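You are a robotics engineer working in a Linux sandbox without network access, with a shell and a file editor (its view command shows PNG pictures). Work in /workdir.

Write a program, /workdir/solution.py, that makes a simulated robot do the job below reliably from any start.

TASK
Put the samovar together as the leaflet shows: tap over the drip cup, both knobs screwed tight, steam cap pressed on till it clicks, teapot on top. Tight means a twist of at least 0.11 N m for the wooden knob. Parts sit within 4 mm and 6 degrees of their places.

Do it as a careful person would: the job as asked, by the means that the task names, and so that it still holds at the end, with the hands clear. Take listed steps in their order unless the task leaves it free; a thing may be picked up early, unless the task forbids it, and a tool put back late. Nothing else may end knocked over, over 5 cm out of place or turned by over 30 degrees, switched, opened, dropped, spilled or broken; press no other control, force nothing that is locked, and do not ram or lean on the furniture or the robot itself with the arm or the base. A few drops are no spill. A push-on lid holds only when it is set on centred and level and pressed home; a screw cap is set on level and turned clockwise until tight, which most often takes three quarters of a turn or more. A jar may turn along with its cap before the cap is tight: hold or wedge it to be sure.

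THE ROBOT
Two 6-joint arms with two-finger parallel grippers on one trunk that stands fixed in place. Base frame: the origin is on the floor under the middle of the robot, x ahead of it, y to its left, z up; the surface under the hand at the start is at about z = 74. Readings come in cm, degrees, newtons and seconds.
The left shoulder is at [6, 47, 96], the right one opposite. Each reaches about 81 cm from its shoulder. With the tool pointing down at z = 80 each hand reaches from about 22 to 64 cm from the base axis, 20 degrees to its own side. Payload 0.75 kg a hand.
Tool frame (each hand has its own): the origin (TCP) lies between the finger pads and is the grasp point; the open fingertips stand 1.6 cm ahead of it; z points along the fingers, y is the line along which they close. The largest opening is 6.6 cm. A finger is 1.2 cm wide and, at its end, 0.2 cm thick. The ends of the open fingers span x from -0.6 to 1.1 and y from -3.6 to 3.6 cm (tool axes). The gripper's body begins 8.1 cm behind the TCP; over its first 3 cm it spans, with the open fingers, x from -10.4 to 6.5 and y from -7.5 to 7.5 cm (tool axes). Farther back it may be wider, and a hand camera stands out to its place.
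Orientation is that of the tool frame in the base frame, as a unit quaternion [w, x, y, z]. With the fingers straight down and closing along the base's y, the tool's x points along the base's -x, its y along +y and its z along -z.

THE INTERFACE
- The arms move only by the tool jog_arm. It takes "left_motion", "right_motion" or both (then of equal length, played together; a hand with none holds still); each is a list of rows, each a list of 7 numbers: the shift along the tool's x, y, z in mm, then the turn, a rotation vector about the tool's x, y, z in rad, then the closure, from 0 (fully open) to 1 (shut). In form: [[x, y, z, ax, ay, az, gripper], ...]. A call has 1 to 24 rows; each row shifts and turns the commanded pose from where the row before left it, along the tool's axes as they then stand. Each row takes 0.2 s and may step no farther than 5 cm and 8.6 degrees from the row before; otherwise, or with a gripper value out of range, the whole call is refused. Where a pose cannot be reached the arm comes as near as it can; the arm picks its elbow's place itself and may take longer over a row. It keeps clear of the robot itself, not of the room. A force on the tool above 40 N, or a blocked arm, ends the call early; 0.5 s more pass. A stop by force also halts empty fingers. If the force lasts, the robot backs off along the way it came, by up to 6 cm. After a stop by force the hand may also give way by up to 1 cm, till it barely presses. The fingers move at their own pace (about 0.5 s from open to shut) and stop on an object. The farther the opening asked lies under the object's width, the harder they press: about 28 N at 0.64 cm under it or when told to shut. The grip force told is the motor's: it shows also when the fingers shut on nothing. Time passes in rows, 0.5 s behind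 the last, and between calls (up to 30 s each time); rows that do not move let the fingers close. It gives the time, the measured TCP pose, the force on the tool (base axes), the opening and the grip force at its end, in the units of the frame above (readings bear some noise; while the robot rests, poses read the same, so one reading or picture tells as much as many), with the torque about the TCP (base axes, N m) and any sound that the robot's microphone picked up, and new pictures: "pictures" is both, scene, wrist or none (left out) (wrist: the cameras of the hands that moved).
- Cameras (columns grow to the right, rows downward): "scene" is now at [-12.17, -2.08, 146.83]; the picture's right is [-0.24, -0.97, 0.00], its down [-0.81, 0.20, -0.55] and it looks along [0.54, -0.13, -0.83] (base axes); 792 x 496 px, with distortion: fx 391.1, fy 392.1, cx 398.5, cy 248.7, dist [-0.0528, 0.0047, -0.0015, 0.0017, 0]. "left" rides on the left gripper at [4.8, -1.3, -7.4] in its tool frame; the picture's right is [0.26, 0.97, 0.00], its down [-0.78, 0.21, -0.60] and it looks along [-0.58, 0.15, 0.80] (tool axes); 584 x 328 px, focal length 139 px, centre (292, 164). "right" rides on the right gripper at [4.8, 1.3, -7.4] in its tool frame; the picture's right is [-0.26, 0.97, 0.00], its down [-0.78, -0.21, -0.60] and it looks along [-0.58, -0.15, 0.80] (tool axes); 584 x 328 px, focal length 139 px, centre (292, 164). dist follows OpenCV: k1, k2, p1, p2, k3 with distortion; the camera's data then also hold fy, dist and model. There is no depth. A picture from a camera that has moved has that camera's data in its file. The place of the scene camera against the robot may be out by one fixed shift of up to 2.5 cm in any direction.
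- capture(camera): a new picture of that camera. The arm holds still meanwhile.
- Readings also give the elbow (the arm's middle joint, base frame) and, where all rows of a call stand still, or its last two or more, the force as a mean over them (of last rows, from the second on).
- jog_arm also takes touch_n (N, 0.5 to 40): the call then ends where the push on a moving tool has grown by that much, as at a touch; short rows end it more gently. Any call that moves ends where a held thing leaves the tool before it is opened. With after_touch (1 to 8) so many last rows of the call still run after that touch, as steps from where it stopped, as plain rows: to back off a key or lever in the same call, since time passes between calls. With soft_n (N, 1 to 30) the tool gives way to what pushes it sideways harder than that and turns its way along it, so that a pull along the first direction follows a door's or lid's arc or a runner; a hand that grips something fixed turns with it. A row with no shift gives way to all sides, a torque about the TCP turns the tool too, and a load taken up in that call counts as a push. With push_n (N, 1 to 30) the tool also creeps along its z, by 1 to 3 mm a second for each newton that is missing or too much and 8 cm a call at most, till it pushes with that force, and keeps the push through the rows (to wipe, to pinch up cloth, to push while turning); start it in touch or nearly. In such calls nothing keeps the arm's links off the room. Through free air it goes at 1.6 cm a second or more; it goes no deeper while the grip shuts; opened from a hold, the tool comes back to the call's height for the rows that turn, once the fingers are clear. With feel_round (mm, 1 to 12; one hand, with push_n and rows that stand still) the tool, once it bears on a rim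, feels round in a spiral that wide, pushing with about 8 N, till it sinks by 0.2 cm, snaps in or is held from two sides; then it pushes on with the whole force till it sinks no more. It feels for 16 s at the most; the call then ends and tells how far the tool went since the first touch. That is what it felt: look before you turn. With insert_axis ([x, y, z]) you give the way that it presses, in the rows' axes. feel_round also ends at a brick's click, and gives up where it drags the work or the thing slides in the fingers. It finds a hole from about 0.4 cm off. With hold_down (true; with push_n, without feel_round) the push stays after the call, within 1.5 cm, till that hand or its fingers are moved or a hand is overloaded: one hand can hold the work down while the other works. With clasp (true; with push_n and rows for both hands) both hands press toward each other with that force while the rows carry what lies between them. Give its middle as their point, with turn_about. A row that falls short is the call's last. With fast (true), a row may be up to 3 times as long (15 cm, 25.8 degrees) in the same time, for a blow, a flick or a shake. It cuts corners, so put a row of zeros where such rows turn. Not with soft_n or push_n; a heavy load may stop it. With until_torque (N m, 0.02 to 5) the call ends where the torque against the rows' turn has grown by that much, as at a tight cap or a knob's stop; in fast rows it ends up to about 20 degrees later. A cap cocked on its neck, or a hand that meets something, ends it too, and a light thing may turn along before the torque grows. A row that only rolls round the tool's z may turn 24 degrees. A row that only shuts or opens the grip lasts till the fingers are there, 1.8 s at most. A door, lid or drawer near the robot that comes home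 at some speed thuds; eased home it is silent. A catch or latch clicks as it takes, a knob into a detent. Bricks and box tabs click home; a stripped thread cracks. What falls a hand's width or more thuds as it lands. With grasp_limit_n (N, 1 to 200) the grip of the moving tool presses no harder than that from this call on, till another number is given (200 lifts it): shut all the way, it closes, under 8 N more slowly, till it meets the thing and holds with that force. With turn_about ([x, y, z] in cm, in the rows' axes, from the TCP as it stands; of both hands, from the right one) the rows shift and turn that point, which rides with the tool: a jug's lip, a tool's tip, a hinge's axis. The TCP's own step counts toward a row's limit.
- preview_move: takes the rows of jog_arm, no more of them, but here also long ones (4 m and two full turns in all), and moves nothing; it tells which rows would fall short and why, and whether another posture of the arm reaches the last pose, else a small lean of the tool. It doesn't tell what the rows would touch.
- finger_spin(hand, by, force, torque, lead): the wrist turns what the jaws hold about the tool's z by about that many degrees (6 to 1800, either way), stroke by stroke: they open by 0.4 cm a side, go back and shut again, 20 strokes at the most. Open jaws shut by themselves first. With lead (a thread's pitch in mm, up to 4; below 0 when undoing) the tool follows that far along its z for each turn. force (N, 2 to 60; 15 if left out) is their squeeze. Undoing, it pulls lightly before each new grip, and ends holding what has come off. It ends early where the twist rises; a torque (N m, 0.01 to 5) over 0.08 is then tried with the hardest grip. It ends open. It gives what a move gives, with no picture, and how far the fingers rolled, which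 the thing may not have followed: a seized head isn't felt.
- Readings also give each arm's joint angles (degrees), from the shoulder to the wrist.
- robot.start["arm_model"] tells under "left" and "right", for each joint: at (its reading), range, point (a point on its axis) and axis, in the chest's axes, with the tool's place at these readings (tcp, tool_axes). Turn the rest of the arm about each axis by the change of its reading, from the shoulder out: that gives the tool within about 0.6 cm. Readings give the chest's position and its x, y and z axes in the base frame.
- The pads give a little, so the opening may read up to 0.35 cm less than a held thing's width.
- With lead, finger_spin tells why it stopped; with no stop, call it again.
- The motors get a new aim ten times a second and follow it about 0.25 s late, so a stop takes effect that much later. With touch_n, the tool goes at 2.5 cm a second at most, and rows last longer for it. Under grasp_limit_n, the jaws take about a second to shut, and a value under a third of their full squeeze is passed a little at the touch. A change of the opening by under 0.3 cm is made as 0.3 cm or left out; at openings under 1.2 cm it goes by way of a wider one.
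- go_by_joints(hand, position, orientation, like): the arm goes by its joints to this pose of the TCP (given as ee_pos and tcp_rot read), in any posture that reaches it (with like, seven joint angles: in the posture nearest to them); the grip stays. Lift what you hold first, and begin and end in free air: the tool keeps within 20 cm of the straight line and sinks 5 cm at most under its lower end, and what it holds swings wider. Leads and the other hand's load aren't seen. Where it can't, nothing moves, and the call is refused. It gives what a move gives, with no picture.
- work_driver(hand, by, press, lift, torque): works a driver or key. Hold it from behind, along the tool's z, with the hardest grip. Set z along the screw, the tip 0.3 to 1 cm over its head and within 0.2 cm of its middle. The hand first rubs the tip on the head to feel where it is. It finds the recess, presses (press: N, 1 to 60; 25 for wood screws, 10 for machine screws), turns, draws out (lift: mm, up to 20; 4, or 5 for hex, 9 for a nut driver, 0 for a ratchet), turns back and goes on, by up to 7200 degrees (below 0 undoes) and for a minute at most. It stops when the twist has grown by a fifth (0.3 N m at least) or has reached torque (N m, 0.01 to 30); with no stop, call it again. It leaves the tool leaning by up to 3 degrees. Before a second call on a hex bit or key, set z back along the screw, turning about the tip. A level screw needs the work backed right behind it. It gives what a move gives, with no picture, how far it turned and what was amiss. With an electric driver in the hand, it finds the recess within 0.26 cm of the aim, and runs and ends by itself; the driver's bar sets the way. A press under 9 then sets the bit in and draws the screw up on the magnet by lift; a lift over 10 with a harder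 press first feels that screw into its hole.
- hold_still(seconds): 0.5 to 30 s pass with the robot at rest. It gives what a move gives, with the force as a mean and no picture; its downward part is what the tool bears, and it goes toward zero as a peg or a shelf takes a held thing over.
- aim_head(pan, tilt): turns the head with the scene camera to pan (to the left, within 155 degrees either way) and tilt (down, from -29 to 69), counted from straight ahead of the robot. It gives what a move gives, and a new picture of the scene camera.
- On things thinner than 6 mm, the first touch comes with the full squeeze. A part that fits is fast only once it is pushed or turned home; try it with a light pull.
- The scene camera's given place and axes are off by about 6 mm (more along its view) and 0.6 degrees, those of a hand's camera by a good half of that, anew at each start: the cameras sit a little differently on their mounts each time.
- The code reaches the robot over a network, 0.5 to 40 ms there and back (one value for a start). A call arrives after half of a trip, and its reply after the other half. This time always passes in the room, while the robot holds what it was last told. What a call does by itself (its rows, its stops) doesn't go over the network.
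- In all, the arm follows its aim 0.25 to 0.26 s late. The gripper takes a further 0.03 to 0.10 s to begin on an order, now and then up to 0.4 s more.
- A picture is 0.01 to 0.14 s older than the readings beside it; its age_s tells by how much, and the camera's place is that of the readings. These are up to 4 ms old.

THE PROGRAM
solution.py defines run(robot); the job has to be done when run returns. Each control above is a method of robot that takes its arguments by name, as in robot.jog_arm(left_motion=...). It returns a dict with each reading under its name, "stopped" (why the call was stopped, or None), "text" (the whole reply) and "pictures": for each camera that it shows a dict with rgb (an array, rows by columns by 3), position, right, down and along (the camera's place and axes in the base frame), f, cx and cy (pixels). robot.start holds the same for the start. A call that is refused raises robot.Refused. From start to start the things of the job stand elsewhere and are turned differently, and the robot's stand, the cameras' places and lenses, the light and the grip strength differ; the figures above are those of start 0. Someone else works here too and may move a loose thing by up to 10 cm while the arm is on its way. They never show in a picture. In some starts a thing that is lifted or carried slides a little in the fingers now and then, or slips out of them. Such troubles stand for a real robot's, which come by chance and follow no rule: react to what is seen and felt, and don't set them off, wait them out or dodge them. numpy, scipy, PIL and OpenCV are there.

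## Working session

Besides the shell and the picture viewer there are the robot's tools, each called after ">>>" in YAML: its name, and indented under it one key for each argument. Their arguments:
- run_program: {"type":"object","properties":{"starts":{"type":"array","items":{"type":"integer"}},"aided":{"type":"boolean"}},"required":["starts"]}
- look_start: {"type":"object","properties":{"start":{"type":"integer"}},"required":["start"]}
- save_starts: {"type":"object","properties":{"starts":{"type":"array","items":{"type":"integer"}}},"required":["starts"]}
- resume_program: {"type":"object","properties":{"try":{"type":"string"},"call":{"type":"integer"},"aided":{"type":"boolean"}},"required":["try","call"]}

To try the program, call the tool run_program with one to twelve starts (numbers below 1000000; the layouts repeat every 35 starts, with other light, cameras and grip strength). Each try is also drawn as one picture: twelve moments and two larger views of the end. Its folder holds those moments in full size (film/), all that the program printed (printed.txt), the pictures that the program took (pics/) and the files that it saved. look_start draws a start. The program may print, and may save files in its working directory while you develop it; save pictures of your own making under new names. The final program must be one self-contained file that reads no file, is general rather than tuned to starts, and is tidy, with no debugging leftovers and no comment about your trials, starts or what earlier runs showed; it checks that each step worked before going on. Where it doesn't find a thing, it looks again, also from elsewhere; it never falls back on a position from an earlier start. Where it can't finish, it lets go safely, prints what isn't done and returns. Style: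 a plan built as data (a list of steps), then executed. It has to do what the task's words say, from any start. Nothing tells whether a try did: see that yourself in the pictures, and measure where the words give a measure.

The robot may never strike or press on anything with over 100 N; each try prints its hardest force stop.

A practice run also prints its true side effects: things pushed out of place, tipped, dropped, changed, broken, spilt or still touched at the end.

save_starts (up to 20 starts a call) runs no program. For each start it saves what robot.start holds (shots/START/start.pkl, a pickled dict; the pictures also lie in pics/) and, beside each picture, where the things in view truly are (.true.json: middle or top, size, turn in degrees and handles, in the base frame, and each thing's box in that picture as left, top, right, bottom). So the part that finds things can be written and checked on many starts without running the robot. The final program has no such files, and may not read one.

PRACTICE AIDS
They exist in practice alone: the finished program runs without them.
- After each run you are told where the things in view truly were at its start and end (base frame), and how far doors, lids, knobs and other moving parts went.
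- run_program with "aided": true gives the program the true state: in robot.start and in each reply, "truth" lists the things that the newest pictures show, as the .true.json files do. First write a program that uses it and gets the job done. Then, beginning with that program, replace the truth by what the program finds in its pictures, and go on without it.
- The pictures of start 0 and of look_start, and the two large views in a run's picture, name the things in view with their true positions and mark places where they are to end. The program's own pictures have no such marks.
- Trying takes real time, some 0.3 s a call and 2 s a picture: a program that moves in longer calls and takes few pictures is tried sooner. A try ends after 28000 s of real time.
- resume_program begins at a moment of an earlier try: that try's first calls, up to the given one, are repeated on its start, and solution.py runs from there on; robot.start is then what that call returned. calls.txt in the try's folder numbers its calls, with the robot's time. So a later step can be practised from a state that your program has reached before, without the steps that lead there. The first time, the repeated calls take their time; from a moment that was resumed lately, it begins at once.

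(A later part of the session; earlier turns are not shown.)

```bash
cd /workdir/dev; cat src/85_planner.py
```

```text
# ---------------------------------------------------------------- planner
# A hold is a hand with one of a part's grips. Costs tell how awkward a hold is; inf where it can't be had.

Leg = namedtuple('Leg', 'cost hand grips grip goal final')
NO_LEG = Leg(np.inf, *[None] * 5)
RELAY_COST = 4.
RELAY_WEIGHTS = {'urn': 3, 'tap key': 2, 'ring lid': 1.5}
HANDOVER_WEIGHTS = {'urn': 5, 'first knob': .8, 'second knob': .8}
MOST_TORQUE = 10.55  # N m with which the shoulder still lifts
BORNE_IN_SLIDING = 4.5  # N
STUD_REACH, EASY_REACH = 54., 61.
PLACES = np.random.default_rng(0).uniform((22, -56, -180), (60, 56, 180), (1800, 3))


def reach_costs(hand, tools, rise, opening, load):
    """For an arm that comes straight down to each tool pose."""
    balls, tilts = hand_balls(opening), np.degrees(np.arccos(np.clip(-tools[..., 2, 2], -1, 1)))
    handy = (abs(tools[..., 2, 1]) < .14) & (tilts < 60)
    handy[handy] = (tools[handy][:, 2, :3] @ balls[:, :3].T - balls[:, 3]).min(1, initial=0) + tools[handy][:, 2, 3] > TABLE + .05
    joints = solve(hand, np.array([tools[handy], raised(tools[handy], rise)]))
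    slack = leeway(joints).min(0)
    costs = np.full(tilts.shape, np.inf)
    costs[handy] = (np.where(slack > 3, 2.5 * np.exp(-slack / 7), np.inf) + .5 * (tilts[handy] / 40) ** 2
                    + .2 * (joints[0, :, 3] / 45) ** 2)
    if load > BORNE_IN_SLIDING:
        excess = torques(hand, joints[0], load)[:, 1] - MOST_TORQUE
        costs[handy] += np.where(excess < 0, 3 * np.exp(excess / .4), np.inf)
    return costs


def room_costs(hand, tools, rise, opening, things):
    """For the open hand that comes straight down to each tool pose among things."""
    joints = solve(hand, np.array([raised(tools, height) for height in np.linspace(0, rise, 3)]))
    points, radii = arm_balls(hand, joints, hand_balls(opening))
    gaps = clearance(points, radii, things, False, 2.5).min(0)
    return np.where((gaps > .1) & (clearance(points[0], radii, []) > .05), 3 * np.exp(-gaps / .6), np.inf)


def swing_costs(hand, tools, others):
    """A slanted hand that rolls far between two poses tilts its load on the way, and a heavy one swings in the fingers."""
    roll = solve(hand, tools)[..., 3::2].sum(-1) - solve(hand, others)[..., 3::2].sum(-1)
    tilts = np.degrees(np.arccos(np.clip(-tools[..., 2, 2], -1, 1)))
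    return np.where(tilts * (1 - np.cos(np.radians(roll) / 2)) > 13, np.inf, 0)


def heavy(name):
    return PARTS[name].grips[0].load > BORNE_IN_SLIDING


def carrying_costs(name, poses, other):
    """The costs by pose and hold of carrying a part between each pose and the other one."""
    if not heavy(name):
        return np.zeros((len(poses), 1))
    return np.hstack([swing_costs(hand, poses[:, None] @ grips.tools, other @ grips.tools)
                      for hand, grips in itertools.product(HANDS, PARTS[name].grips)])


def holds(name):
    return [(hand, grips, tool) for hand in HANDS for grips in PARTS[name].grips for tool in grips.tools]


def holding_costs(name, poses, things=None, rise=0., most_load=np.inf):
    """The costs by the part's pose, its turn and the hold. Without things, only the reach counts."""
    turned, tables = poses[:, None] @ turn(Z, PARTS[name].turns), []
    for hand, grips in itertools.product(HANDS, PARTS[name].grips):
        tools, height = turned[:, :, None] @ grips.tools, max(rise, grips.rise)
        costs = reach_costs(hand, tools, height, grips.opening, min(grips.load, most_load))
        if things is not None and np.isfinite(costs).any():
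            costs[np.isfinite(costs)] += room_costs(hand, tools[np.isfinite(costs)], height, grips.opening, things)
        tables.append(costs + grips.drawback)
    return np.concatenate(tables, -1)


def seating_costs(name, seat, things):
    costs = holding_costs(name, seat[None], things, STEPS[name].depth + 2.5)[0]
    if STEPS[name].finish == 'screw':
        costs[:, [tool[2, 2] > -.999 for _, _, tool in holds(name)]] = np.inf
    return costs


def cheapest_route(stops, ends):
    """The cost, the first hold and the rows of the cheapest way on from row 0.

    For each place, stops holds the costs by hold, and ends the cost of going from there straight to the seat.
    """
    worth = ends
    for _ in range(3):
        arrivals = stops + RELAY_COST + worth[:, None]
        departures = stops + arrivals[1:].min(0)
        worth = np.minimum(ends, departures.min(1))
    rows = [0]
    while worth[rows[-1]] < ends[rows[-1]]:
        rows.append(1 + arrivals[1:, departures[rows[-1]].argmin()].argmin())
    return worth[0], departures[0].argmin(), rows


def make_leg(name, cost, hold, picks, puts, goal, final):
    """The leg with this hold, turned as suits best at its two ends."""
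    hand, grips, tool = holds(name)[hold]
    first, last = (PARTS[name].turns[costs[:, hold].argmin()] for costs in (picks, puts))
    return Leg(cost, hand, grips, turn(Z, first) @ tool, goal @ turn(Z, last - first), final)


def slid(start, end, shares):
    step = between(start, end) * [1, 1, 0, 0, 0, 1]
    return np.array([nudge(start, step * share) for share in shares])


def gaps_to(name, poses, things, enough=4.):
    """How near a part would come to things in each of these poses."""
    balls = shape_balls(PARTS[name].shape)
    return clearance(apply(poses, balls[:, :3]), balls[:, 3], things, False, enough)


def stacked(name, site):
    """Where a part ends if the foot stands at site."""
    step = STEPS[name]
    return site if step.onto is None else stacked(step.onto, site) @ shift(step.seat)


class Planner(Surveyor):
    """Chooses where the samovar is built, and how each part gets there."""

    def __init__(self, robot):
        super().__init__(robot)
        self.site, self.done = None, []

    def loose(self):
        return [name for name in STEPS if name not in self.done]

    def seat(self, name):
        """Where a part is to end, reckoned from what is in place under it."""
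        step = STEPS[name]
        if step.onto is None:
            return self.site
        return (self.belief.pose(step.onto) if step.onto in self.done else self.seat(step.onto)) @ shift(step.seat)

    def table_margins(self, points):
        """How far inside the table's edges, and ahead of the platform, each set of points lies."""
        margins = points[..., 0].min(-1) - PLATFORM_FRONT
        for corner, (x, y) in zip(self.table, unit(np.roll(self.table, -1, 0) - self.table)):
            margins = np.minimum(margins, (points @ [-y, x, 0]).min(-1) - corner @ [-y, x])
        return margins

    def standing_costs(self, name, poses):
        """A part's base has to be on the table, and the rest of it had better be over it."""
        points = shape_balls(PARTS[name].shape)[:, :3]
        base, whole = (apply(poses, some[cv2.convexHull(np.float32(some[:, :2]), returnPoints=False)[:, 0]])
                       for some in (points[points[:, 1] > -6.5], points))
        firm, ahead = self.table_margins(base) > 1, whole[..., 0].min(-1) - PLATFORM_FRONT
        costs = .4 * np.maximum(-self.table_margins(whole), 0) + np.maximum(2 - ahead, 0)
        return np.where(firm & (ahead > 1), costs, np.inf)

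    def sliding_costs(self, name, goals, room):
        """What it takes to slide a part to each goal and to clear so much room round it."""
        paths = np.array([slid(self.belief.pose(name), goal, np.linspace(.1, 1, 8)) for goal in goals])
        costs = self.standing_costs(name, paths[:, 2:]).max(1)
        costs[norm(goals - self.belief.pose(name), axis=(1, 2)) < .01] = 0
        for other, (shape, pose) in zip(self.known, self.things()):
            if other != name:
                swept = gaps_to(name, paths, [(shape, pose)]).min(1) < 1.5
                covered = norm(goals[:, :2, 3] - pose[:2, 3], axis=1) < room + shape.radius
                weight = RELAY_WEIGHTS.get(other, 1) if other in self.loose() else 20
                costs += RELAY_COST * weight * (swept | covered & (other not in ('ash pan', 'grate', 'urn', 'leaflet'))) * (shape is not KNOB)
        return costs

    def building_cost(self, site, picks):
        """What it takes to bring all parts onto a foot at this site."""
        cost, things = 0, self.things(STEPS) + [(FOOT, site)]
        for name in list(STEPS)[1:]:
            puts = seating_costs(name, stacked(name, site), things).min(0)
            own_side = np.repeat(np.isfinite(picks[name]).reshape(2, -1).any(1), len(puts) // 2)
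            relay = RELAY_COST * (RELAY_WEIGHTS.get(name, 1) + ~own_side * HANDOVER_WEIGHTS.get(name, .2)) + min(picks[name].min(), 5)
            cost += (np.minimum(picks[name], relay) + puts).min()
            things = things + [(PARTS[name].shape, stacked(name, site))]
            if np.isinf(cost):
                break
        return cost

    def pair_knobs(self, site):
        """Give each knob the stud on its side."""
        knobs = [step.part for step in PLAN if step.finish == 'screw' and step.part in self.loose()]
        sides = np.array([(self.belief.pose(name)[1, 3], stacked(name, site)[1, 3]) for name in knobs])
        if len(knobs) == 2 and np.diff(sides, axis=0).prod() < 0:
            self.belief.swap(*knobs)

    def choose_site(self):
        """Choose the place for the foot at which all can be done with the least ado. False: it stands there."""
        start = self.belief.pose('foot')
        grid = np.array(list(itertools.product(np.arange(27, 52.), np.arange(-24, 25., 2), range(-165, 166, 15))))
        sites = np.vstack([start[None], placed_at(grid + [0, 0, heading(start[:3, 0])], UPRIGHT)])
        shoulders = np.array([SHOULDERS[hand][:2] for hand in HANDS])
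        reaches = norm(apply(sites, np.c_[STUDS + [SOCKET], [0] * 3])[..., None, :2] - shoulders, axis=-1).min(-1)
        effort = np.r_[0, 5 + norm(grid[:, :2] - start[:2, 3], axis=1) / 10 + abs(grid[:, 2]) / 9]
        effort += np.exp((reaches - STUD_REACH - [0, 0, 4]) / .7).sum(1)
        guess = self.standing_costs('foot', sites)
        for name in list(STEPS)[1:]:
            shoulder = shoulders[norm(shoulders - self.belief.pose(name)[:2, 3], axis=1).argmin()]
            excess = norm(sites[:, :2, 3] - shoulder, axis=1) - EASY_REACH + 4 * (name == 'urn')
            guess += np.clip(excess / 2, 0, RELAY_COST) * RELAY_WEIGHTS.get(name, 1)
        best = np.union1d(np.argsort(effort + guess)[:400], 0)
        guess[best] -= self.standing_costs('foot', sites[best]).clip(0, 99)
        effort[best] += self.sliding_costs('foot', sites[best], 13)
        self.pair_knobs(start)
        picks = {name: holding_costs(name, self.lifting_place(name)[None], self.things(STEPS))[0].min(0) for name in STEPS}
        costs = {}
        for k in [0, *best[np.argsort((effort + guess)[best])][:60]]:
            if len(costs) < 14 or np.isinf(min(costs.values())):
                costs[k] = effort[k] + self.building_cost(sites[k], picks)
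        if np.isinf(min(costs.values())):
            raise Trouble('no place on the table is fit to build on')
        self.site = sites[min(costs, key=costs.get)]
        self.pair_knobs(self.site)
        return min(costs, key=costs.get) > 0

    def lifting_place(self, name):
        """Where a part is best lifted from: where it stands or, for a heavy one that is too far out, a place nearby."""
        start = self.belief.pose(name)
        if not heavy(name):
            return start
        steps = np.array([(0, 0, 0)] + list(itertools.product(range(-12, 1, 2), range(-8, 9, 2), [0])))
        goals = np.array([shift(step) @ start for step in steps])
        costs = holding_costs(name, goals).min((1, 2))
        costs[1:] += 2 + norm(steps[1:], axis=1) / 10 + self.sliding_costs(name, goals[1:], -np.inf)
        return goals[costs.argmin()]

    def spots(self, name):
        """Free places on the table for a part, upright or no farther from that than it is now, and what speaks against each."""
        pose = self.belief.pose(name)
        poses = placed_at(PLACES, UPRIGHT)
        for k, rest in enumerate(rest for rest in PARTS[name].rests + PARTS[name].falls if 0 < lean(rest) < lean(pose) + 10):
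            poses[k::3] = placed_at(PLACES[k::3], rest)
        margins = self.table_margins(apply(poses, shape_balls(PARTS[name].shape)[:, :3]))
        gaps = np.minimum(gaps_to(name, poses, self.things([name]), 8), margins)
        costs = 2 * np.exp(-gaps / 3) + norm(poses[:, :3, 3] - pose[:3, 3], axis=1) / 150
        return poses[gaps > 2][:400], costs[gaps > 2][:400]

    def next_leg(self, name, without=(), keep_clear=()):
        """The first leg of the cheapest way to a part's seat.

        The last leg is planned for the time when the part's turn comes, and starts outside keep_clear.
        """
        earlier = list(itertools.takewhile(lambda other: other != name, self.loose()))
        built = [(PARTS[other].shape, self.seat(other)) for other in earlier]
        now, then = self.things([name, *without]), self.things([name, *without, *earlier]) + built
        puts = seating_costs(name, self.seat(name), self.things(self.loose()) + built if earlier else now)

        def last_legs(poses, costs):
            gaps = gaps_to(name, poses, built + list(keep_clear))[:, None]
            crowding = np.where(gaps > 1.2, 3 * np.exp((1.2 - gaps) / .7), np.inf)
            return costs.min(1) + carrying_costs(name, poses, self.seat(name)) + puts.min(0) + crowding

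        start = self.belief.pose(name)[None]
        picks = holding_costs(name, start, then)
        direct = last_legs(start, picks).min()
        last = make_leg(name, direct, last_legs(start, picks).argmin(), picks[0], puts, self.seat(name), True)
        if direct < RELAY_COST + puts.min() + 2 or np.isinf(puts.min()):
            return last if np.isfinite(direct) else NO_LEG
        spots, drawbacks = self.spots(name)
        spots, drawbacks = np.vstack([start, spots]), np.r_[0, drawbacks]
        stops = holding_costs(name, spots) + drawbacks[:, None, None] / 2
        ends, unsure, rows = last_legs(spots, stops).min(1), set(range(len(spots))), [0]
        swings = carrying_costs(name, spots, start)
        while unsure & set(rows):
            for row in unsure & set(rows):
                stops[row] = holding_costs(name, spots[row, None], now)[0] + drawbacks[row] / 2
                ends[row] = last_legs(spots[row, None], holding_costs(name, spots[row, None], then) + drawbacks[row] / 2).min()
                unsure.remove(row)
            cost, hold, rows = cheapest_route(stops.min(1) + swings, ends)
        if len(rows) > 1:
            return make_leg(name, cost, hold, stops[0], stops[rows[1]], spots[rows[1]], False)
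        return last if np.isfinite(direct) else NO_LEG

    def slide_leg(self, name, goal, without=()):
        """The leg that slides a part as far toward a goal as one grip allows."""
        start, around = self.belief.pose(name), self.things([name, *without])
        for share in (1, .7, .5, .3):
            path = slid(start, goal, np.linspace(0, share, 5))
            worst = holding_costs(name, path, around, most_load=BORNE_IN_SLIDING).max(0)
            if worst.min() < 6:
                break
        return make_leg(name, worst.min(), worst.min(0).argmin(), worst, worst, path[-1], share == 1)

    def leg_aside(self, name, leg):
        """The leg to a free place on the table for a part that is in the hand."""
        spots, costs = self.spots(name)
        tools = spots @ leg.grip
        costs += reach_costs(leg.hand, tools, leg.grips.rise, leg.grips.opening, leg.grips.load)
        if heavy(name):
            costs += swing_costs(leg.hand, tools, self.arms[leg.hand].tool)
        near = np.isfinite(costs)
        if near.any():
            costs[near] += room_costs(leg.hand, tools[near], leg.grips.rise, leg.grips.opening, self.things([name]))
        if np.isinf(costs.min(initial=np.inf)):
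            raise Trouble(f'no room to put the {name} down')
        return leg._replace(goal=spots[costs.argmin()], final=False)

    def blocker(self, name, plan):
        """A loose part that has to go before plan(without) finds a leg for this one, if there is any."""
        here = self.belief.pose(name)[:3, 3]
        others = sorted(set(self.loose()) - {name, 'foot'},
                        key=lambda other: norm(self.belief.pose(other)[:3, 3] - here) - PARTS[other].shape.radius)
        for count, other in enumerate(others[:4], 1):
            if np.isfinite(plan(others[:count]).cost):
                return other
        return None
```

```bash
cd /workdir/dev; cat src/40_vision.py src/55_hand.py src/65_room.py src/82_survey.py devhooks.py main.py
```

```text
# ---------------------------------------------------------------- vision

ROUNDS = ((5, 1.5), (3, 1.), (2, .7), (1.5, .7), (1.5, .7))  # pixels of reach and blur in each round of a fit


class Picture:
    """A camera's picture with the camera's pose (x right, y down, z along)."""

    def __init__(self, data, pose=None):
        self.rgb = np.asarray(data['rgb'], np.float32)
        self.focal = np.array([data['f'], data.get('fy', data['f'])])
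        self.centre = np.array([data['cx'], data['cy']], float)
        self.dist = np.array(data.get('dist', np.zeros(5)), float)
        if pose is None:
            pose = np.eye(4)
            pose[:3, :3] = Rotation.from_matrix(np.c_[data['right'], data['down'], data['along']]).as_matrix()
            pose[:3, 3] = data['position']
        self.pose = pose
        self.free = np.ones(self.rgb.shape[:2], np.uint8)
        self.blurred, self.camera = {}, None

    def project(self, points):
        local = (points - self.pose[:3, 3]) @ self.pose[:3, :3]
        flat = local[..., :2] / np.maximum(local[..., 2:], .05)
        if self.dist.any():
            k1, k2, p1, p2, k3 = self.dist
            x, y = np.moveaxis(np.clip(flat, -2, 2), -1, 0)
            square = x * x + y * y
            gain = 1 + square * (k1 + square * (k2 + square * k3))
            flat = np.stack([x * gain + 2 * p1 * x * y + p2 * (square + 2 * x * x),
                             y * gain + 2 * p2 * x * y + p1 * (square + 2 * y * y)], -1)
        return flat * self.focal + self.centre - .5

    def on_level(self, pixels, z):
        """Where the rays through pixels meet the level z."""
        pixels = np.asarray(pixels, float).reshape(-1, 1, 2)
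        flat = cv2.undistortPoints((pixels + .5 - self.centre) / self.focal, np.eye(3), self.dist)[:, 0]
        rays = np.c_[flat, np.ones(len(flat))] @ self.pose[:3, :3].T
        return self.pose[:3, 3] + rays * (z - self.pose[2, 3]) / np.minimum(rays[:, 2:], -1e-3)

    def sees(self, pixels):
        height, width = self.free.shape
        column, row = np.moveaxis(np.rint(np.clip(pixels, -9, 9999)).astype(int), -1, 0)
        inside = (column > 1) & (column < width - 2) & (row > 1) & (row < height - 2)
        return inside & (self.free[row * inside, column * inside] > 0)

    def colours(self, pixels, blur):
        if blur not in self.blurred:
            self.blurred[blur] = cv2.GaussianBlur(self.rgb, (0, 0), blur)
        grid = pixels.reshape(-1, pixels.shape[-2], 2).astype(np.float32)
        pieces = [cv2.remap(self.blurred[blur], grid[i:i + 30000], None, cv2.INTER_LINEAR,
                            borderMode=cv2.BORDER_REPLICATE) for i in range(0, len(grid), 30000)]
        return np.vstack(pieces).reshape(pixels.shape[:-1] + (3,))

    def response(self, pixels, normals, tints, blur):
        """How strongly the picture shows each mark at pixels (mark, trial, 2)."""
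        reach = normals[:, None] * max(blur, .9)
        weights = TINTS[tints][:, None]
        inner, outer = ((self.colours(pixels + sign * reach, blur) * weights).sum(-1) for sign in (-1, 1))
        out = np.where(tints[:, None] == EITHER, abs(inner - outer), inner - outer)
        thin = tints >= LINE
        if thin.any():
            inner, middle, outer = ((self.colours(pixels[thin] + k * reach[thin], blur) * weights[thin]).sum(-1)
                                    for k in (-1.7, 0, 1.7))
            out[thin] = (inner + outer - 2 * middle - .5 * abs(inner - outer)) * blur * 1.5
        return out


def placed_marks(picture, shape, pose, screens=()):
    """A shape's marks that should show: base points, pixels, outward normals in the picture and tints."""
    eye = apply(inv(pose), picture.pose[None, :3, 3])[0]
    marks = shape.marks(eye)
    marks = marks[((eye - marks[:, :3]) * marks[:, 9:12]).sum(1) >= 0]
    marks = marks[~hidden(marks[:, :3], eye, shape.opaque)]
    points = apply(pose, marks[:, :3])
    pixels = picture.project(points)
    keep = picture.sees(pixels)
    for other, other_pose in screens:
        back = inv(other_pose)
        keep &= ~hidden(apply(back, points), apply(back, picture.pose[None, :3, 3])[0], other.screen)
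    marks, points, pixels = marks[keep], points[keep], pixels[keep]
    along, outward = (picture.project(points + .02 * marks[:, k:k + 3] @ pose[:3, :3].T) - pixels for k in (3, 6))
    normals = unit(along[:, ::-1] * [1, -1])
    normals *= np.where((normals * outward).sum(1) < 0, -1, 1)[:, None]
    return points, pixels, normals, marks[:, 12].astype(int)


def edge_offsets(picture, pixels, normals, tints, reach, blur):
    """How far along its normal each mark's edge lies, in pixels, and how plain it is (0 to 1)."""
    trials = np.arange(-reach - .5, reach + .6, .5)
    strength = picture.response(pixels[:, None] + normals[:, None] * trials[:, None], normals, tints, blur)
    peak = (strength[:, 1:-1] >= strength[:, :-2]) & (strength[:, 1:-1] > strength[:, 2:])
    merit = np.where(peak, strength[:, 1:-1], 0) * np.exp(-(trials[1:-1] / reach) ** 2)
    best = merit.argmax(1) + 1
    before, top, after = (strength[np.arange(len(best)), best + k] for k in (-1, 0, 1))
    offsets = trials[best] + .25 * np.clip((before - after) / np.minimum(before - 2 * top + after, -1e-6), -2, 2)
    return offsets, np.clip((top - 3) / 9, 0, 1) * (merit.max(1) > 0)


def pixel_slopes(picture, points, normals, origin):
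    """How each mark moves along its normal for a nudge of the part about origin."""
    pixels = picture.project(points)
    slopes = np.stack([((picture.project(points + .01 * axis) - pixels) * normals).sum(1) / .01
                       for axis in np.eye(3)], 1)
    return np.hstack([slopes, np.cross(points - origin, slopes)])


def refine(picture, shape, pose, prior, doubt, screens=(), rounds=ROUNDS):
    """Fit a shape to the picture's edges, starting at pose and held by a prior with covariance doubt.

    Returns the pose, the picture's information about it, the share of marks found and their number.
    """
    stiffness = inv(doubt)
    for reach, blur in rounds:
        points, pixels, normals, tints = placed_marks(picture, shape, pose, screens)
        if len(points) < 8:
            return pose, np.zeros((6, 6)), 0., 0
        offsets, plain = edge_offsets(picture, pixels, normals, tints, reach, blur)
        slopes = pixel_slopes(picture, points, normals, pose[:3, 3])
        pull, step, misses = between(pose, prior), np.zeros(6), offsets * .4
        for _ in range(5):
            weights = plain / (1 + (misses / (.3 * reach)) ** 2) ** 2 / (.5 + .1 * reach ** 2)
            information = slopes.T * weights @ slopes
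            step = np.linalg.solve(information + stiffness, slopes.T * weights @ offsets + stiffness @ pull)
            misses = offsets - slopes @ step
        pose = nudge(pose, step)
    found = plain * np.exp(-(misses / .8) ** 2)
    return pose, information, found.mean(), len(points)

def best_turn(picture, shape, pose, swing, screens=()):
    """The pose, turned about its own axis by up to swing degrees, whose marks show best, and whether plainly so."""
    def votes_for(turned):
        _, pixels, normals, tints = placed_marks(picture, shape, turned, screens)
        return (np.tanh(picture.response(pixels[:, None], normals, tints, .7) / 15) - .25).sum() if len(pixels) else 0

    yaws = np.arange(-swing, swing, 1.2)
    votes = np.array([votes_for(turned) for turned in pose @ turn(Z, yaws)])
    best = yaws[votes.argmax()]
    return pose @ turn(Z, best), votes.max() > max(7, votes[abs(wrap(yaws - best)) > 4].max() + 5)


def search(picture, shape, guess, span, yaws=(0,), screens=(), depths=(-.9, 0, .9), count=5):
    """The best few poses of a shape among shifts across the view within span of guess, turns and depths."""
    sight = guess[:3, 3] + shape.height * guess[:3, 2] - picture.pose[:3, 3]
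    pitch = 1.6 * norm(sight) / picture.focal[0]
    steps = np.arange(-np.ceil(span / pitch), np.ceil(span / pitch) + 1) * pitch
    across = unit(np.cross(picture.pose[:3, 1], sight))
    shifts = (steps[:, None, None] * across + steps[:, None] * np.cross(unit(sight), across)).reshape(-1, 3)
    found = []
    for yaw, depth in itertools.product(yaws, depths):
        pose = nudge(guess, np.r_[depth * unit(sight), 0, 0, np.radians(yaw)])
        points, _, normals, tints = placed_marks(picture, shape, pose, screens)
        if len(points) < 8:
            continue
        pick = slice(None, None, len(points) // 120 + 1)
        pixels = picture.project(points[pick, None] + shifts)
        merit = np.tanh(picture.response(pixels, normals[pick], tints[pick], 1.5) / 20) * picture.sees(pixels)
        merit = merit.mean(0).reshape(len(steps), -1).astype(np.float32)
        peaks = np.flatnonzero(merit == cv2.dilate(merit, np.ones((5, 5))))
        found += [(merit.flat[k], shift(shifts[k]) @ pose) for k in peaks[np.argsort(-merit.flat[peaks])[:3]]]
    return [pose for _, pose in sorted(found, key=lambda item: -item[0])[:count]]
# ---------------------------------------------------------------- the hand
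# A finger's y is counted from its pad.

TABLE, WIDEST = 74., 6.6
PAD = np.array([.15, 0, .8])
FINGER_SECTIONS = [(1.45, -.35, .7, .3), (1., -.5, .8, .5), (.4, -.75, .95, .75), (-.4, -1, 1.15, 1.1),
                   (-1.5, -1.4, 1.4, 1.5), (-2.9, -1.9, 1.7, 2), (-4.7, -2.6, 2.7, 2.6), (-6.8, -2.6, 2.6, 2.6)]
FINGER_HULLS = [[(x, y, z) for z, xs, ys in part for x in xs for y in ys] for part in (
    [(1.65, (-.35, .7), (0, .3)), (-3.6, (-2.2, 1.85), (.4, 2.2))],
    [(-3.6, (-2.2, 1.85), (.4, 2.2)), (-4.6, (-2.7, 2.8), (.5, 2.7)), (-7, (-2.8, 2.6), (.5, 2.7))])]


def finger_shape(hand):
    """The edges that the open fingers show to their hand's camera."""
    edges = []
    for side in (1, -1):
        lines = [((-.42, .07, 1.3), (-2.64, .67, -5), (-1, -1, 0)), ((.71, .43, 1.45), (1.25, 1.33, -.9), (1, 1, .5))]
        if side == (1 if hand == 'left' else -1):
            lines.append(((.4, -.02, 1.58), (-.25, .03, 1.68), (0, -1, 1)))
        for start, end, outward in np.array(lines):
            start, end = (np.array([start, end]) + Y * WIDEST / 2) * [1, side, 1]
            edges.append(line(start, end, outward * [1, side, 1], DARK, pitch=.15))
    return Shape(0, edges, [(0, 0, 0, 0, 0)])


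def hand_balls(opening):
    """Balls (x, y, z, radius) in the tool's frame that cover the fingers and the gripper."""
    balls = [(x, side * (opening + thick) / 2, z, thick / 2) for z, back, front, thick in FINGER_SECTIONS
             for x in np.linspace(back + thick / 2, front - thick / 2, 3) for side in (1, -1)]
    balls += [(x, y, -10, 2.4) for x in (-8.5, -5.3, -2, 1.3, 4.6) for y in (-5.8, -2, 2, 5.8)]
    return np.array(balls + [(4.8, 0, -8.2, 2.6), (0, 0, -14, 5), (0, 0, -19, 5)])


def arm_balls(hand, joints, balls):
    """Middles and radii of the balls that ride on the tool and of those that cover the forearm."""
    frames = chain(hand, joints)
    forearm = apply(frames[2], np.outer(np.linspace(0, FOREARM, 7), Z))
    return np.concatenate([apply(frames[-1], balls[:, :3]), forearm], -2), np.r_[balls[:, 3], [5] * 7]
# ---------------------------------------------------------------- room

PLATFORM_FRONT, PLATFORM_TOP = 18., 83.3


def shape_gaps(shape, points):
    """Distances from points in a shape's own frame to its solid."""
    x, y, radius, bottom, top, bore = shape.solid.T
    reach = np.hypot(points[..., :1] - x, points[..., 1:2] - y)
    out = np.maximum(reach - radius, bore - reach)
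    up = np.maximum(points[..., 2:] - top, bottom - points[..., 2:])
    return np.where((out > 0) & (up > 0), np.hypot(out, up), np.maximum(out, up)).min(-1)


def shape_balls(shape):
    """Balls on the rims and walls of a shape's drums."""
    return np.array([(x + (radius - .2) * np.cos(angle), y + (radius - .2) * np.sin(angle), z, .2)
                     for x, y, radius, bottom, top, _ in shape.solid
                     for angle in np.linspace(0, 2 * np.pi, int(3 + 2.5 * radius), endpoint=False)
                     for z in np.linspace(bottom + .2, top - .2, int(1.7 + (top - bottom) / 3))])


def clearance(points, radii, things, fixtures=True, enough=4.):
    """The least gap from each set of balls to things (shape, pose) and to the table and the robot's platform."""
    gaps = np.full(points.shape[:-1], 99.)
    if fixtures:
        ahead, above = points[..., 0] - PLATFORM_FRONT, points[..., 2] - PLATFORM_TOP
        gaps = np.minimum(points[..., 2] - TABLE, np.maximum(ahead, above))
    for shape, pose in things:
        middle = pose[:3, 3] + pose[:3, 2] * shape.height / 2
        near = norm(points - middle, axis=-1) < np.hypot(shape.radius, shape.height / 2) + radii + enough
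        if near.any():
            gaps[near] = np.minimum(gaps[near], shape_gaps(shape, apply(inv(pose), points[near])))
    return np.minimum((gaps - radii).min(-1), enough)


def find_path(hand, start, goal, balls, things):
    """Joint corners from start to goal that keep the arm, and the balls on its tool, clear of things."""
    def room(joints):
        return clearance(*arm_balls(hand, joints, balls), things)

    def lifted(joints):
        tool = chain(hand, joints)[-1]
        inward = unit((SHOULDERS[hand] - tool[:3, 3]) * [1, 1, 0])
        tools = [shift(inward * back + Z * up) @ tool for up in (0, 4, 8, 13, 19, 26) for back in (0, 4, 10, 18)]
        return [corner for corner in solve(hand, np.array(tools[1:])) if leeway(corner) > -3]

    def shortfall(a, b):
        key = a.tobytes() + b.tobytes()
        if key not in known:
            joints = np.linspace(a, b, int(abs((b - a) * JOINT_SWEEP).sum() / 1.5) + 2)
            tools = chain(hand, joints)[-1][:, :3, 3]
            needed = np.min([gap + .3 * norm(tools - end, axis=1) for gap, end in ends] + [[2.5] * len(tools)], 0)
            known[key] = max((needed - room(joints)).max(), 0)
        return known[key]

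    known = {}
    ends = [(min(room(joints), 2.5) - .3, chain(hand, joints)[-1][:3, 3]) for joints in (start, goal)]
    paths = [[start] + first + second + [goal] for first in [[]] + [[corner] for corner in lifted(start)]
             for second in [[]] + [[corner] for corner in lifted(goal)]]
    paths.sort(key=lambda path: norm(np.diff(path, axis=0) * JOINT_SWEEP, axis=1).sum() + 3 * len(path))
    best, least = None, .7
    for path in paths:
        legs = [(path[0], path[1]), (path[-2], path[-1])] + list(zip(path[1:-2], path[2:-1]))
        if all(shortfall(*leg) < least for leg in legs):
            best, least = path, max(shortfall(*leg) for leg in legs)
            if least == 0:
                break
    return best
# ---------------------------------------------------------------- survey

# Places of the tool, pointing down, and the headings in which the left hand looks from them; the right one
# takes their mirror images. The second lot serves only while a part is missing.
VANTAGES = [[(31, 22, 100, -90), (40, 32, 101, 0)], [(32, 16, 100, 90), (50, 22, 102, -100), (44, 20, 102, 120), (28, 4, 101, 0)]]
RESTING_ARM = Shape(50, [], [(0, 0, 17, 0, 50)])


class Surveyor(Rig):
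    """Moves the arms through free air, and finds the parts and the table's edges."""

    def __init__(self, robot):
        super().__init__(robot)
        self.table = np.zeros((0, 2))

    def missing(self):
        return [name for name in PARTS if name not in self.known and name != 'leaflet']

    def park(self, hand):
        if abs(self.arms[hand].joints - PARKED[hand]).max() > 5:
            self.go_alone(hand, PARKED[hand])

    def overlook(self, name=None):
        """Look with the head, with both arms out of its view."""
        for hand in HANDS:
            self.park(hand)
        return self.look('scene', name)

    def go(self, hand, joints):
        """Bring an arm to these readings on a clear path, with the other arm parked."""
        other = HANDS[hand == 'left']
        self.park(other)
        self.go_alone(hand, joints, [(RESTING_ARM, shift(20, SHOULDERS[other][1], 100))])

    def go_alone(self, hand, joints, extra=()):
        arm, balls = self.arms[hand], hand_balls(self.reply[hand + '_width'])
        held = [name for name in self.belief.riders(hand) if name in self.known]
        for name in held:
            own = shape_balls(PARTS[name].shape)
            balls = np.vstack([balls, np.c_[apply(inv(arm.tool) @ self.belief.pose(name), own[:, :3]), own[:, 3]]])
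        errors = self.belief.flaws[hand][LASTING]
        path = find_path(hand, arm.joints + errors, joints + errors, balls, self.things(held) + list(extra))
        if path is None:
            raise Trouble(f'no clear path for the {hand} arm')
        arm.travel(np.array(path[1:]) - errors)

    def wake(self):
        """Bring the arms out of the head's view, and turn it to the table."""
        for hand in HANDS:
            self.calibrate(hand, self.robot.start['pictures'][hand])
            self.arms[hand].jump(PARKED[hand])
        head = Picture(self.call('aim_head', pan=0, tilt=50)['pictures']['scene'])
        self.belief.enter('scene camera', head.pose, spread(1.3, 1.3, .6, .6))

    def note_leaflet(self, picture):
        picture.pose = self.belief.pose(picture.camera)
        pose = locate_leaflet(picture, tones(picture))
        if pose is not None:
            self.belief.enter('leaflet', pose, spread(1, .1, .1, 2))
            self.known = ['leaflet'] + [name for name in self.known if name != 'leaflet']

    def note_table(self, picture):
        picture.pose = self.belief.pose(picture.camera)
        points = np.vstack([self.table, table_points(picture, tones(picture))])
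        self.table = cv2.convexHull(points.astype(np.float32))[:, 0].astype(float)

    def scan(self, picture):
        self.study(picture)
        for name in self.missing():
            self.find(picture, name)

    def survey(self):
        """Look with the head, then with the hands, till every part is found."""
        first = not len(self.table)
        for hand in HANDS:
            self.park(hand)
        pictures = [self.picture('scene')]
        if first:
            self.note_leaflet(pictures[0])
        self.scan(pictures[0])
        for places, hand in itertools.product(VANTAGES, HANDS):
            side = np.sign(SHOULDERS[hand][1])
            for x, y, z, yaw in places:
                joints = solve(hand, shift(x, y * side, z) @ turn(Z, yaw * side) @ DOWN)
                wanted = self.missing() or first and places is VANTAGES[0]
                if wanted and clearance(*arm_balls(hand, joints, hand_balls(WIDEST)), self.things()) > 3:
                    self.go(hand, joints)
                    pictures.append(self.picture(hand))
                    self.scan(pictures[-1])
                    self.note_table(pictures[-1])
        if first:
            self.note_leaflet(pictures[0])
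            self.note_table(pictures[0])
        if self.missing():
            raise Trouble('not found: ' + ', '.join(self.missing()))
import pickle,sys,traceback
np.set_printoptions(precision=2,suppress=True,linewidth=200)
LOG=[];VIEWS=[];TRUTH={}
TN={'samovar foot':'foot','ash pan':'ash pan','iron grate':'grate','samovar urn':'urn','tap key':'tap key','ring lid':'ring lid','wooden knob':'knob','steam cap':'steam cap','samovar crown':'crown','small teapot':'teapot','small teapot lid':'teapot lid','key block':'key block'}
TOFF={'foot':[0,5.9,0],'urn':[0,3.8,0],'teapot':[-.1,0,0]}
TH={'foot':6.2,'ash pan':2,'grate':2.8,'urn':17.8,'tap key':6.3,'ring lid':3.4,'knob':3.6,'steam cap':2.1,'crown':4.5,'teapot':7.9,'teapot lid':3.3,'key block':2.2}
def say(*a):
    with open('say.txt','a') as f: print(f'[{len(LOG)}]',*a,file=f)
def tpose(t):
    n=TN[t['name']]
    if t['tilt']>45: return shift(t['centre'])@turn(Z,t['yaw'])@turn(Y,t['tilt'])@shift(0,0,-TH[n]/2)
    return shift(t['centre'])@turn(Z,t['yaw'])@shift(TOFF.get(n,[0,0,0]))@shift(0,0,-TH[n]/2)
def record(rig,control,arguments):
    r=rig.reply;LOG.append((control,arguments if control!='jog_arm' else None,{**{k:v for k,v in r.items() if k!='arm_model'},'aims':{h:a.aim for h,a in getattr(rig,'arms',{}).items()}}))
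    if r['stopped']: say('STOPPED',control,r['stopped'])
    for l in r['text'].split('\n'):
        if 'sound' in l or 'hear' in l or 'microphone' in l: say('SOUND',l)
def record_shot(rig,shot):
    rig.reply={**rig.reply,**shot};record(rig,'capture',None)
def true_of(rig,name):
    n='knob' if 'knob' in name else name
    c=[t for t in rig.reply.get('truth',[]) if TN.get(t['name'])==n]
    if c: return min(c,key=lambda t:norm(tpose(t)[:3,3]-rig.belief.pose(name)[:3,3]))
def overlay(p,shape,pose,n=300,screens=()):
    half=max(shape.radius,shape.height/2)*1.15+.8
    c=pose[:3,3]+pose[:3,2]*shape.height*.6;o=p.pose[:3,3]
    z=unit(c-o);d=norm(c-o);x=unit(np.cross(p.pose[:3,1],z));y=np.cross(z,x)
    u=np.linspace(-half,half,n);U,V=np.meshgrid(u,u)
    im=cv2.remap(p.rgb,p.project(c+U[...,None]*x+V[...,None]*y).astype(np.float32),None,cv2.INTER_CUBIC)
    im=np.clip(255*(np.maximum(im,0)/255)**.75,0,255).astype(np.uint8)
    P,px,nr,ti=placed_marks(p,shape,pose,screens)
    if len(P):
        off,pl=edge_offsets(p,px,nr,ti,1.5,.7)
        for Q,a,b in zip(P-o,off,pl):
            uv=(np.array([Q@x,Q@y])/(Q@z)*d/half+1)*(n-1)/2
            cv2.circle(im,tuple(np.rint(np.clip(uv,-999,999)*4).astype(int)),5,(0,0,255) if b>.3 and abs(a)<.7 else (255,0,0),-1,cv2.LINE_AA,2)
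    return im
def trace_spot(rig,picture,camera,name,shape,screens,pose,step,share,seen,count,surprise,good):
    t=true_of(rig,name) if name not in HANDS else None
    d=norm(pose[:3,3]-picture.pose[:3,3])
    say('    spot',name.ljust(11),'ok ' if good else 'BAD',f'd{d:.0f} sh{share:.2f} n{seen}/{count} sur{surprise:.1f}',step[:3],np.degrees(step[3:]).round(1),'' if t is None else f"true-fit {tpose(t)[:3,3]-pose[:3,3]} yaw {wrap(t['yaw']-heading(pose[:3,0])):.0f} tilt {t['tilt']}")
    VIEWS.append((len(LOG),name,camera,picture.pose.copy(),pose.copy(),[(n,rig.belief.pose(n)) for n in rig.known if n!=name],good,share))
def dump():
    pickle.dump((LOG,VIEWS),open('log.pkl','wb'))
def true_gap(w,name):
    t=true_of(w,name)
    if not t: return ''
    return f"TRUE z {t['foot_top_z']} c {t['centre']} tilt {t['tilt']} yaw {t['yaw']} belief-err {w.belief.pose(name)[:3,3]-tpose(t)[:3,3]}"
def checkpoint(w,step):
    say('STEP',step.part,'t',w.reply['time'])
    st={k:v for k,v in w.__dict__.items() if k not in ('robot','arms','reply')}
    arms={h:{k:v for k,v in a.__dict__.items() if k not in ('call','belief')} for h,a in w.arms.items()}
    with open(f'ck{len(LOG)}.pkl','wb') as f: pickle.dump(({**st,'belief':w.belief.__dict__,'held':None},arms,step.part),f)
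def restore(robot,path):
    st,arms,part=pickle.loads(path);w=Builder.__new__(Builder);w.__dict__.update(st);w.belief=Belief.__new__(Belief);w.belief.__dict__.update(st['belief'])
    w.__dict__.setdefault('handled',set(PARTS))
    w.robot,w.reply=robot,robot.start;w.arms={h:Arm(h,w.call,w.belief) for h in HANDS}
    for h in HANDS: w.arms[h].__dict__.update(arms[h])
    return w,part
_run=run
def run(robot):
    try:
        if globals().get('CK'):
            w,part=restore(robot,CK)
            for step in PLAN[list(STEPS).index(part):list(STEPS).index(globals().get('LAST','teapot lid'))+1]:
                if not w.attempt(step): break
            w.withdraw()
        else:
            if globals().get('LAST'): del PLAN[list(STEPS).index(LAST)+1:]
            _run(robot)
    except Exception as e:
        say(traceback.format_exc());print('ERR',repr(e))
    dump()
```

```bash
cd /workdir/dev; cat src/20_kinematics.py; sed -n 1,200p src/77_finder.py; cat ed.py ck.sh g.sh pp.sh
```

```text
# ---------------------------------------------------------------- kinematics
# Joint angles are in degrees, counted alike for both arms.

HANDS = ('left', 'right')
SHOULDERS = {'left': np.array([6, 47, 96.]), 'right': np.array([6, -47, 96.])}
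READING_SIGNS = {'left': np.array([-1, 1, 1, -1, 1, -1]), 'right': np.ones(6)}
JOINT_AXES = np.array([Z, Y, Y, Z, Y, Z])
UPPER_ARM, FOREARM, HAND_LENGTH = np.array([5.955, 0, 30]), 30, 19.97
LINKS = [shift(0, 0, 0), shift(0, 0, 0), shift(UPPER_ARM), shift(0, 0, FOREARM), shift(0, 0, 0), shift(0, 0, 0)]
LOWEST, HIGHEST = np.array([-100, -70, 22, -100, 12, -165]), np.array([100, 71.5, 165, 100, 122, 165])
END_STOPS = np.array([[-175, -104, 0, -175, -105, -175], [175, 70, 175, 175, 126, 175]])
JOINT_SWEEP = np.array([.9, .9, .7, .3, .35, .15])  # cm of the hand for a degree
DOWN = np.diag([-1., 1, -1, 1])


def chain(hand, joints):
    """The frames of the six joints and of the tool."""
    frames = [shift(SHOULDERS[hand])]
    for k, (link, axis) in enumerate(zip(LINKS, JOINT_AXES)):
        frames.append(frames[-1] @ link @ turn(axis, joints[..., k]))
    return frames[1:] + [frames[-1] @ shift(0, 0, HAND_LENGTH)]


def jacobian(frames):
    """The tool's nudge for one degree of each joint."""
    axes = np.array([frame[:3, :3] @ axis for frame, axis in zip(frames, JOINT_AXES)])
    levers = frames[-1][:3, 3] - np.array([frame[:3, 3] for frame in frames[:6]])
    return np.radians(np.hstack([np.cross(axes, levers), axes]).T)


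def solve(hand, tools):
    """Joint angles for tool poses, elbow up; a pose out of reach gets a straight arm."""
    wrist = tools[..., :3, 3] - HAND_LENGTH * tools[..., :3, 2] - SHOULDERS[hand]
    upper, crook = norm(UPPER_ARM), np.arctan2(UPPER_ARM[0], UPPER_ARM[2])
    bend = np.arccos(np.clip(((wrist ** 2).sum(-1) - upper ** 2 - FOREARM ** 2) / (2 * upper * FOREARM), -1, 1))
    pitch = (np.arctan2(norm(wrist[..., :2], axis=-1), wrist[..., 2]) - crook
             - np.arctan2(FOREARM * np.sin(bend), upper + FOREARM * np.cos(bend)))
    waist, shoulder, elbow = heading(wrist), np.degrees(pitch), np.degrees(bend + crook)
    rest = turn(Y, -shoulder - elbow) @ turn(Z, -waist) @ tools
    return np.stack([waist, shoulder, elbow, heading(rest[..., :2, 2]), np.degrees(np.arccos(np.clip(rest[..., 2, 2], -1, 1))),
                     heading(rest[..., 2, :2] * [-1, 1])], -1)


def torques(hand, joints, load):
    """What the arm's weight and a load (N) at the tool put on each joint, in N m."""
    frames = chain(hand, joints)
    weights = [(2, 8.85), (3, 7.65), (6, 2.45 + load)]
    return np.stack([sum(weight * np.cross(frames[at][..., :3, 3] - frames[k][..., :3, 3], frames[k][..., :3, :3] @ axis)[..., 2]
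                         for at, weight in weights if at > k) for k, axis in enumerate(JOINT_AXES)], -1) / 100


def leeway(joints):
    """Degrees to the nearest limit of the working range."""
    return np.minimum(joints - LOWEST, HIGHEST - joints).min(-1)


def read_pose(reply, hand):
    pose = shift(reply[hand + '_ee_pos'])
    pose[:3, :3] = Rotation.from_quat(np.roll(reply[hand + '_tcp_rot'], -1)).as_matrix()
    return pose


def read_joints(reply, hand):
    """The joint readings, made finer by the tool's pose, which is told with more digits."""
    joints = np.delete(reply[hand + '_joint angles'], 2) * READING_SIGNS[hand]
    frames, weights = chain(hand, joints), np.array([200, 200, 200, 1500, 1500, 1500])
    slopes = jacobian(frames) * weights[:, None]
    miss = between(frames[-1], read_pose(reply, hand)) * weights
    return joints + np.linalg.solve(slopes.T @ slopes + 900 * np.eye(6), slopes.T @ miss)
# ---------------------------------------------------------------- finder

PLAIN = 1.  # likeness and share of marks, added, from which a part counts as found


def tones(picture):
    """Masks of a picture by material, judged against the green of the table, and the stretch that the table covers."""
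    rgb = cv2.GaussianBlur(picture.rgb, (0, 0), .6) + 4
    green = (rgb[..., 1] > 1.17 * rgb[..., 0]) & (rgb[..., 1] > rgb[..., 2]) & (picture.free > 0)
    ratio = np.log(rgb / np.median(rgb[green if green.any() else ~green], 0))
    light = ratio[..., 1]
    red, blue = ratio[..., 0] - light, ratio[..., 2] - light
    grey, black = (red > .14) & (red < .6) & (blue > -.05), (light < -.55) & (blue > -.25) & (red + blue > .1) & (red < .5)
    table = (red < .14) & (abs(blue) < .3) & (light < .4) & ~black & (picture.free > 0)
    _, labels, sizes, _ = cv2.connectedComponentsWithStats(cv2.erode(table.astype(np.uint8), np.ones((3, 3))))
    stretch = np.isin(labels, 1 + np.flatnonzero(sizes[1:, 4] > sizes[1:, 4].max(initial=0) / 6)).astype(np.uint8)
    if stretch.any():
        cv2.fillConvexPoly(stretch, cv2.convexHull(cv2.findNonZero(stretch)), 1)
    return {'table': table, 'stretch': stretch, 'black': black,
            'steel': grey & (abs(light) < .6), 'white': grey & (light > .35),
            'brass': (blue < -.45) & (red > .1) & (red < .8 - .3 * (blue + .45)),
            'brown': (red > .5) & (light < -.1) & (blue > -1.2), 'wood': (red > .45) & (light > -.3) & (abs(blue + .45) < .35)}


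def hide_platform(picture):
    pixels = np.indices(picture.free.shape[::-1]).T
    picture.free[picture.on_level(pixels, PLATFORM_TOP)[:, 0].reshape(picture.free.shape) < PLATFORM_FRONT - .5] = 0


def values_at(image, picture, points):
    """An image's values where points show; 0 where they don't."""
    pixels = picture.project(points)
    shown = picture.sees(pixels)
    column, row = np.moveaxis(np.rint(pixels * shown[..., None]).astype(int), -1, 0)
    return image[row, column] * shown


def hulls(picture, shape, pose, margin=0.):
    """The outlines, in pixels, of a shape's drums that lie ahead of the camera."""
    circle = turn(Z, range(0, 360, 30))[:, :3, 0]
    drums = [apply(pose, np.vstack([circle * (radius + margin) + (x, y, z) for z in (bottom - margin, top + margin)]))
             for x, y, radius, bottom, top, _ in shape.solid]
    drums = [drum[(drum - picture.pose[:3, 3]) @ picture.pose[:3, 2] > 1] for drum in drums]
    return [cv2.convexHull(np.rint(picture.project(drum).clip(-3e3, 3e3)).astype(np.int32)) for drum in drums if len(drum)]


def covered(picture, things):
    """A copy of the picture without the things (shape, pose) that are accounted for."""
    rest = copy.copy(picture)
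    rest.free = picture.free.copy()
    for shape, pose in things:
        for hull in hulls(picture, shape, pose, .3):
            cv2.fillConvexPoly(rest.free, hull, 0)
    return rest


def likeness(picture, masks, part, pose):
    """How well a part's silhouette is filled with its material and surrounded by table; at most 1."""
    layers = np.zeros((3, *picture.free.shape), np.uint8)
    for layer, margin in zip(layers, (-.1, .15, .8 + part.shape.radius / 15)):
        for hull in hulls(picture, part.shape, pose, margin):
            cv2.fillConvexPoly(layer, hull, 1)
    left, top, width, height = cv2.boundingRect(layers[2])
    box = np.s_[top:top + height, left:left + width]
    inside, edge, near, free = (image[box] > 0 for image in (*layers, picture.free))
    own, other = masks[part.tone][box], ~masks['table'][box]
    if (inside & free).sum() < .55 * inside.sum() + 5 or not (near & ~edge & free).any():
        return -1.
    return (.6 * own + .4 * other)[inside & free].mean() - (.6 * own + .6 * other)[near & ~edge & free].mean() - .3 * (~free[inside]).mean()


def candidates(picture, masks, part, rest, middle, span):
    """Poses on the table within span of middle at which a part would show in its own colour."""
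    shape, centre = part.shape, apply(rest, part.shape.height / 2 * Z[None])
    pitch = np.clip(shape.radius / 5, .4, 1)
    places = np.mgrid[-span:span:pitch, -span:span:pitch, :1].reshape(3, -1).T + [*middle, 0]
    places = places[(places[:, 0] > PLATFORM_FRONT - 2) & (places[:, 0] < 85) & (abs(places[:, 1]) < 65)]
    fill = cv2.blur(((.7 * masks[part.tone] + .3 * ~masks['table']) * masks['stretch']).astype(np.float32), (3, 3))
    core = centre * Z + np.vstack([np.eye(3), -np.eye(3)]) * min(shape.radius / 2, 4)
    places = places[values_at(fill, picture, core + places[:, None]).mean(1) > .3]
    period = 360 / len(part.turns) if lean(rest) < 1 else 360
    yaws = np.arange(0, period if period > 15 and shape is not LID else 1, min(80 / shape.radius, 22.5))
    poses = np.concatenate([placed_at(places + yaw * Z, shift(-centre[0, :2], 0) @ rest) for yaw in yaws])
    points = shape_balls(shape)[:, :3]
    merits = values_at(fill, picture, apply(poses, points[::len(points) // 50 + 1])).mean(1)
    middles, chosen = np.tile(places, (len(yaws), 1)), []
    for _ in range(6):
        if merits.max(initial=0) > .35:
            near = np.flatnonzero(norm(middles - middles[merits.argmax()], axis=1) < shape.radius + 1)
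            near = near[np.argsort(-merits[near])]
            best_by_yaw = np.unique(near // len(places), return_index=True)[1]
            chosen += list(poses[np.union1d(near[:30:3], near[best_by_yaw * (lean(rest) > 45)])])
            merits[near] = 0
    return sorted(chosen, key=lambda pose: -likeness(picture, masks, part, pose))


def swung(shape, pose, yaw):
    """A pose turned about the vertical through the middle of the shape's axis."""
    middle = pose[:3, 3] + pose[:3, 2] * shape.height / 2
    return shift(middle) @ turn(Z, yaw) @ shift(-middle) @ pose


def evidence(share, seen):
    """What a fit's marks say for it; those that are missing speak against it."""
    return seen * (share - .4)


def locate(picture, masks, part, rests, middle, span):
    """A part's pose on the table as fitted, and as it rests exactly; None where it doesn't show plainly."""
    def fit(start):
        pose, _, share, seen = refine(picture, part.shape, start, start, spread(1, .1, 1.5, 12))
        return likeness(picture, masks, part, pose), share, seen, pose

    found = []
    for rest in rests:
        fits = [fit(pose) for pose in candidates(picture, masks, part, rest, middle, span)[:8 if lean(rest) > 45 else 4]]
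        alike, share, _, pose = max(fits, key=lambda fit: fit[0] + fit[1], default=(-1, 0, 0, None))
        if alike + share > .5 and (part.turns != ANY_TURN or lean(pose) > 45):
            if part.shape is LID:
                fits = [fit(best_turn(picture, lid_pins(), pose, 180)[0])]
            else:
                fits += [fit(swung(part.shape, pose, yaw)) for yaw in np.arange(0, 360, 15 if part.shape.radius > 6 else 30)]
            most = max(fit[2] for fit in fits)
            alike, share, _, pose = max(fits, key=lambda fit: fit[0] + evidence(*fit[1:3]) / most)
        if alike + share > PLAIN:
            found.append((alike + share, pose, placed_at(np.array([[*pose[:2, 3], heading((pose @ inv(rest))[:3, 0])]]), rest)[0]))
        say('    locate', f'{alike:.2f} {share:.2f}', None if pose is None else pose[:3, 3])  #dev
    return max(found, key=lambda fit: fit[0])[1:] if found else None


def vanished(picture, masks, shape, pose):
    """Whether bare table shows where a thing should be."""
    inside = np.zeros_like(picture.free)
    for hull in hulls(picture, shape, pose, -.1):
        cv2.fillConvexPoly(inside, hull, 1)
    shown = inside & picture.free > 0
    return shown.sum() > .3 * inside.sum() + 10 and masks['table'][shown].mean() > .65


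def table_points(picture, masks):
    """Places near enough to the camera at which it shows the table."""
    rows, columns = np.nonzero(cv2.erode((masks['table'] & masks['stretch']).astype(np.uint8), np.ones((5, 5)))[::3, ::3])
    points = picture.on_level(np.c_[np.r_[columns, 0], np.r_[rows, 0]] * 3, TABLE)[:-1]
    return points[norm(points - picture.pose[:3, 3], axis=1) < 1.7 * (picture.pose[2, 3] - TABLE), :2]


def locate_leaflet(picture, masks):
    """The leaflet's pose, from the line on which its white face meets the table; None if there is none."""
    poses = placed_at(np.mgrid[55:95., -50:51:2, -135:-44:3].reshape(3, -1).T, shift(0, 0, TABLE))
    along = np.linspace(-20, 20, 14)
    face = apply(poses, np.array([(x, -9.65 + .45 * z, z) for x in along for z in (.5, 3)]))
    front = apply(poses, np.array([(x, -10.6, 0) for x in along] + [(x, -9, 0) for x in (-24, -22.5, 22.5, 24)]))
    merits = values_at(masks['white'], picture, face).mean(1) + values_at(masks['table'], picture, front).mean(1)
    return poses[merits.argmax()] if merits.max() > 1.3 else None
def sub(f,a,b):
    f=f if f.startswith('/') else '/workdir/dev/src/'+f
    s=open(f).read();assert s.count(a)==1,(f,a,s.count(a));open(f,'w').write(s.replace(a,b))
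#!/bin/bash
# ck.sh RUNDIR N [LAST]: last.py that restores checkpoint N
python3 - "$@" <<'P'
import sys,base64,zlib
b=base64.b64encode(zlib.compress(open(f'/workdir/runs/{sys.argv[1]}/ck{sys.argv[2]}.pkl','rb').read())).decode()
open('/workdir/dev/last.py','w').write(f"import base64,zlib\nLOG.extend([None]*{sys.argv[2]})\nCK=zlib.decompress(base64.b64decode('{b}'))\n"+(f"LAST={sys.argv[3]!r}\n" if len(sys.argv)>3 else ''))
P
#!/bin/bash
# g.sh RUN a b [spot regex] [exclude regex]: compact log between calls a and b
f=$(ls -d /workdir/runs/$1*|head -1)/say.txt
awk -v a=$2 -v b=$3 -v sp="${4:-NOPE}" -v ex="${5:-inch|dip |pins|locate|  find|twin|TURN|sprang|  drag |opened|  width|SOUND|  press}" '{n=substr($1,2)+0} n>=a&&n<=b{ if ($2=="spot") {if ($0~sp) print} else if ($0!~ex) print}' $f | sed 's/\[ */[/g; s/  */ /g; s/ \]/]/g; s/true-fit/tf/; s/belief-err/be/; s/TRUE z \[[^]]*\]/T/' | cut -c1-${W:-175}
export OMP_NUM_THREADS=1 OPENBLAS_NUM_THREADS=1; (python3 paper.py $1 $(seq 0 2 34) > /tmp/p0 2>/tmp/e0 & python3 paper.py $1 $(seq 1 2 34) > /tmp/p1 2>/tmp/e1; wait); sort -n /tmp/p0 /tmp/p1 | cut -c1-330; tail -n 4 /tmp/e0 /tmp/e1
```

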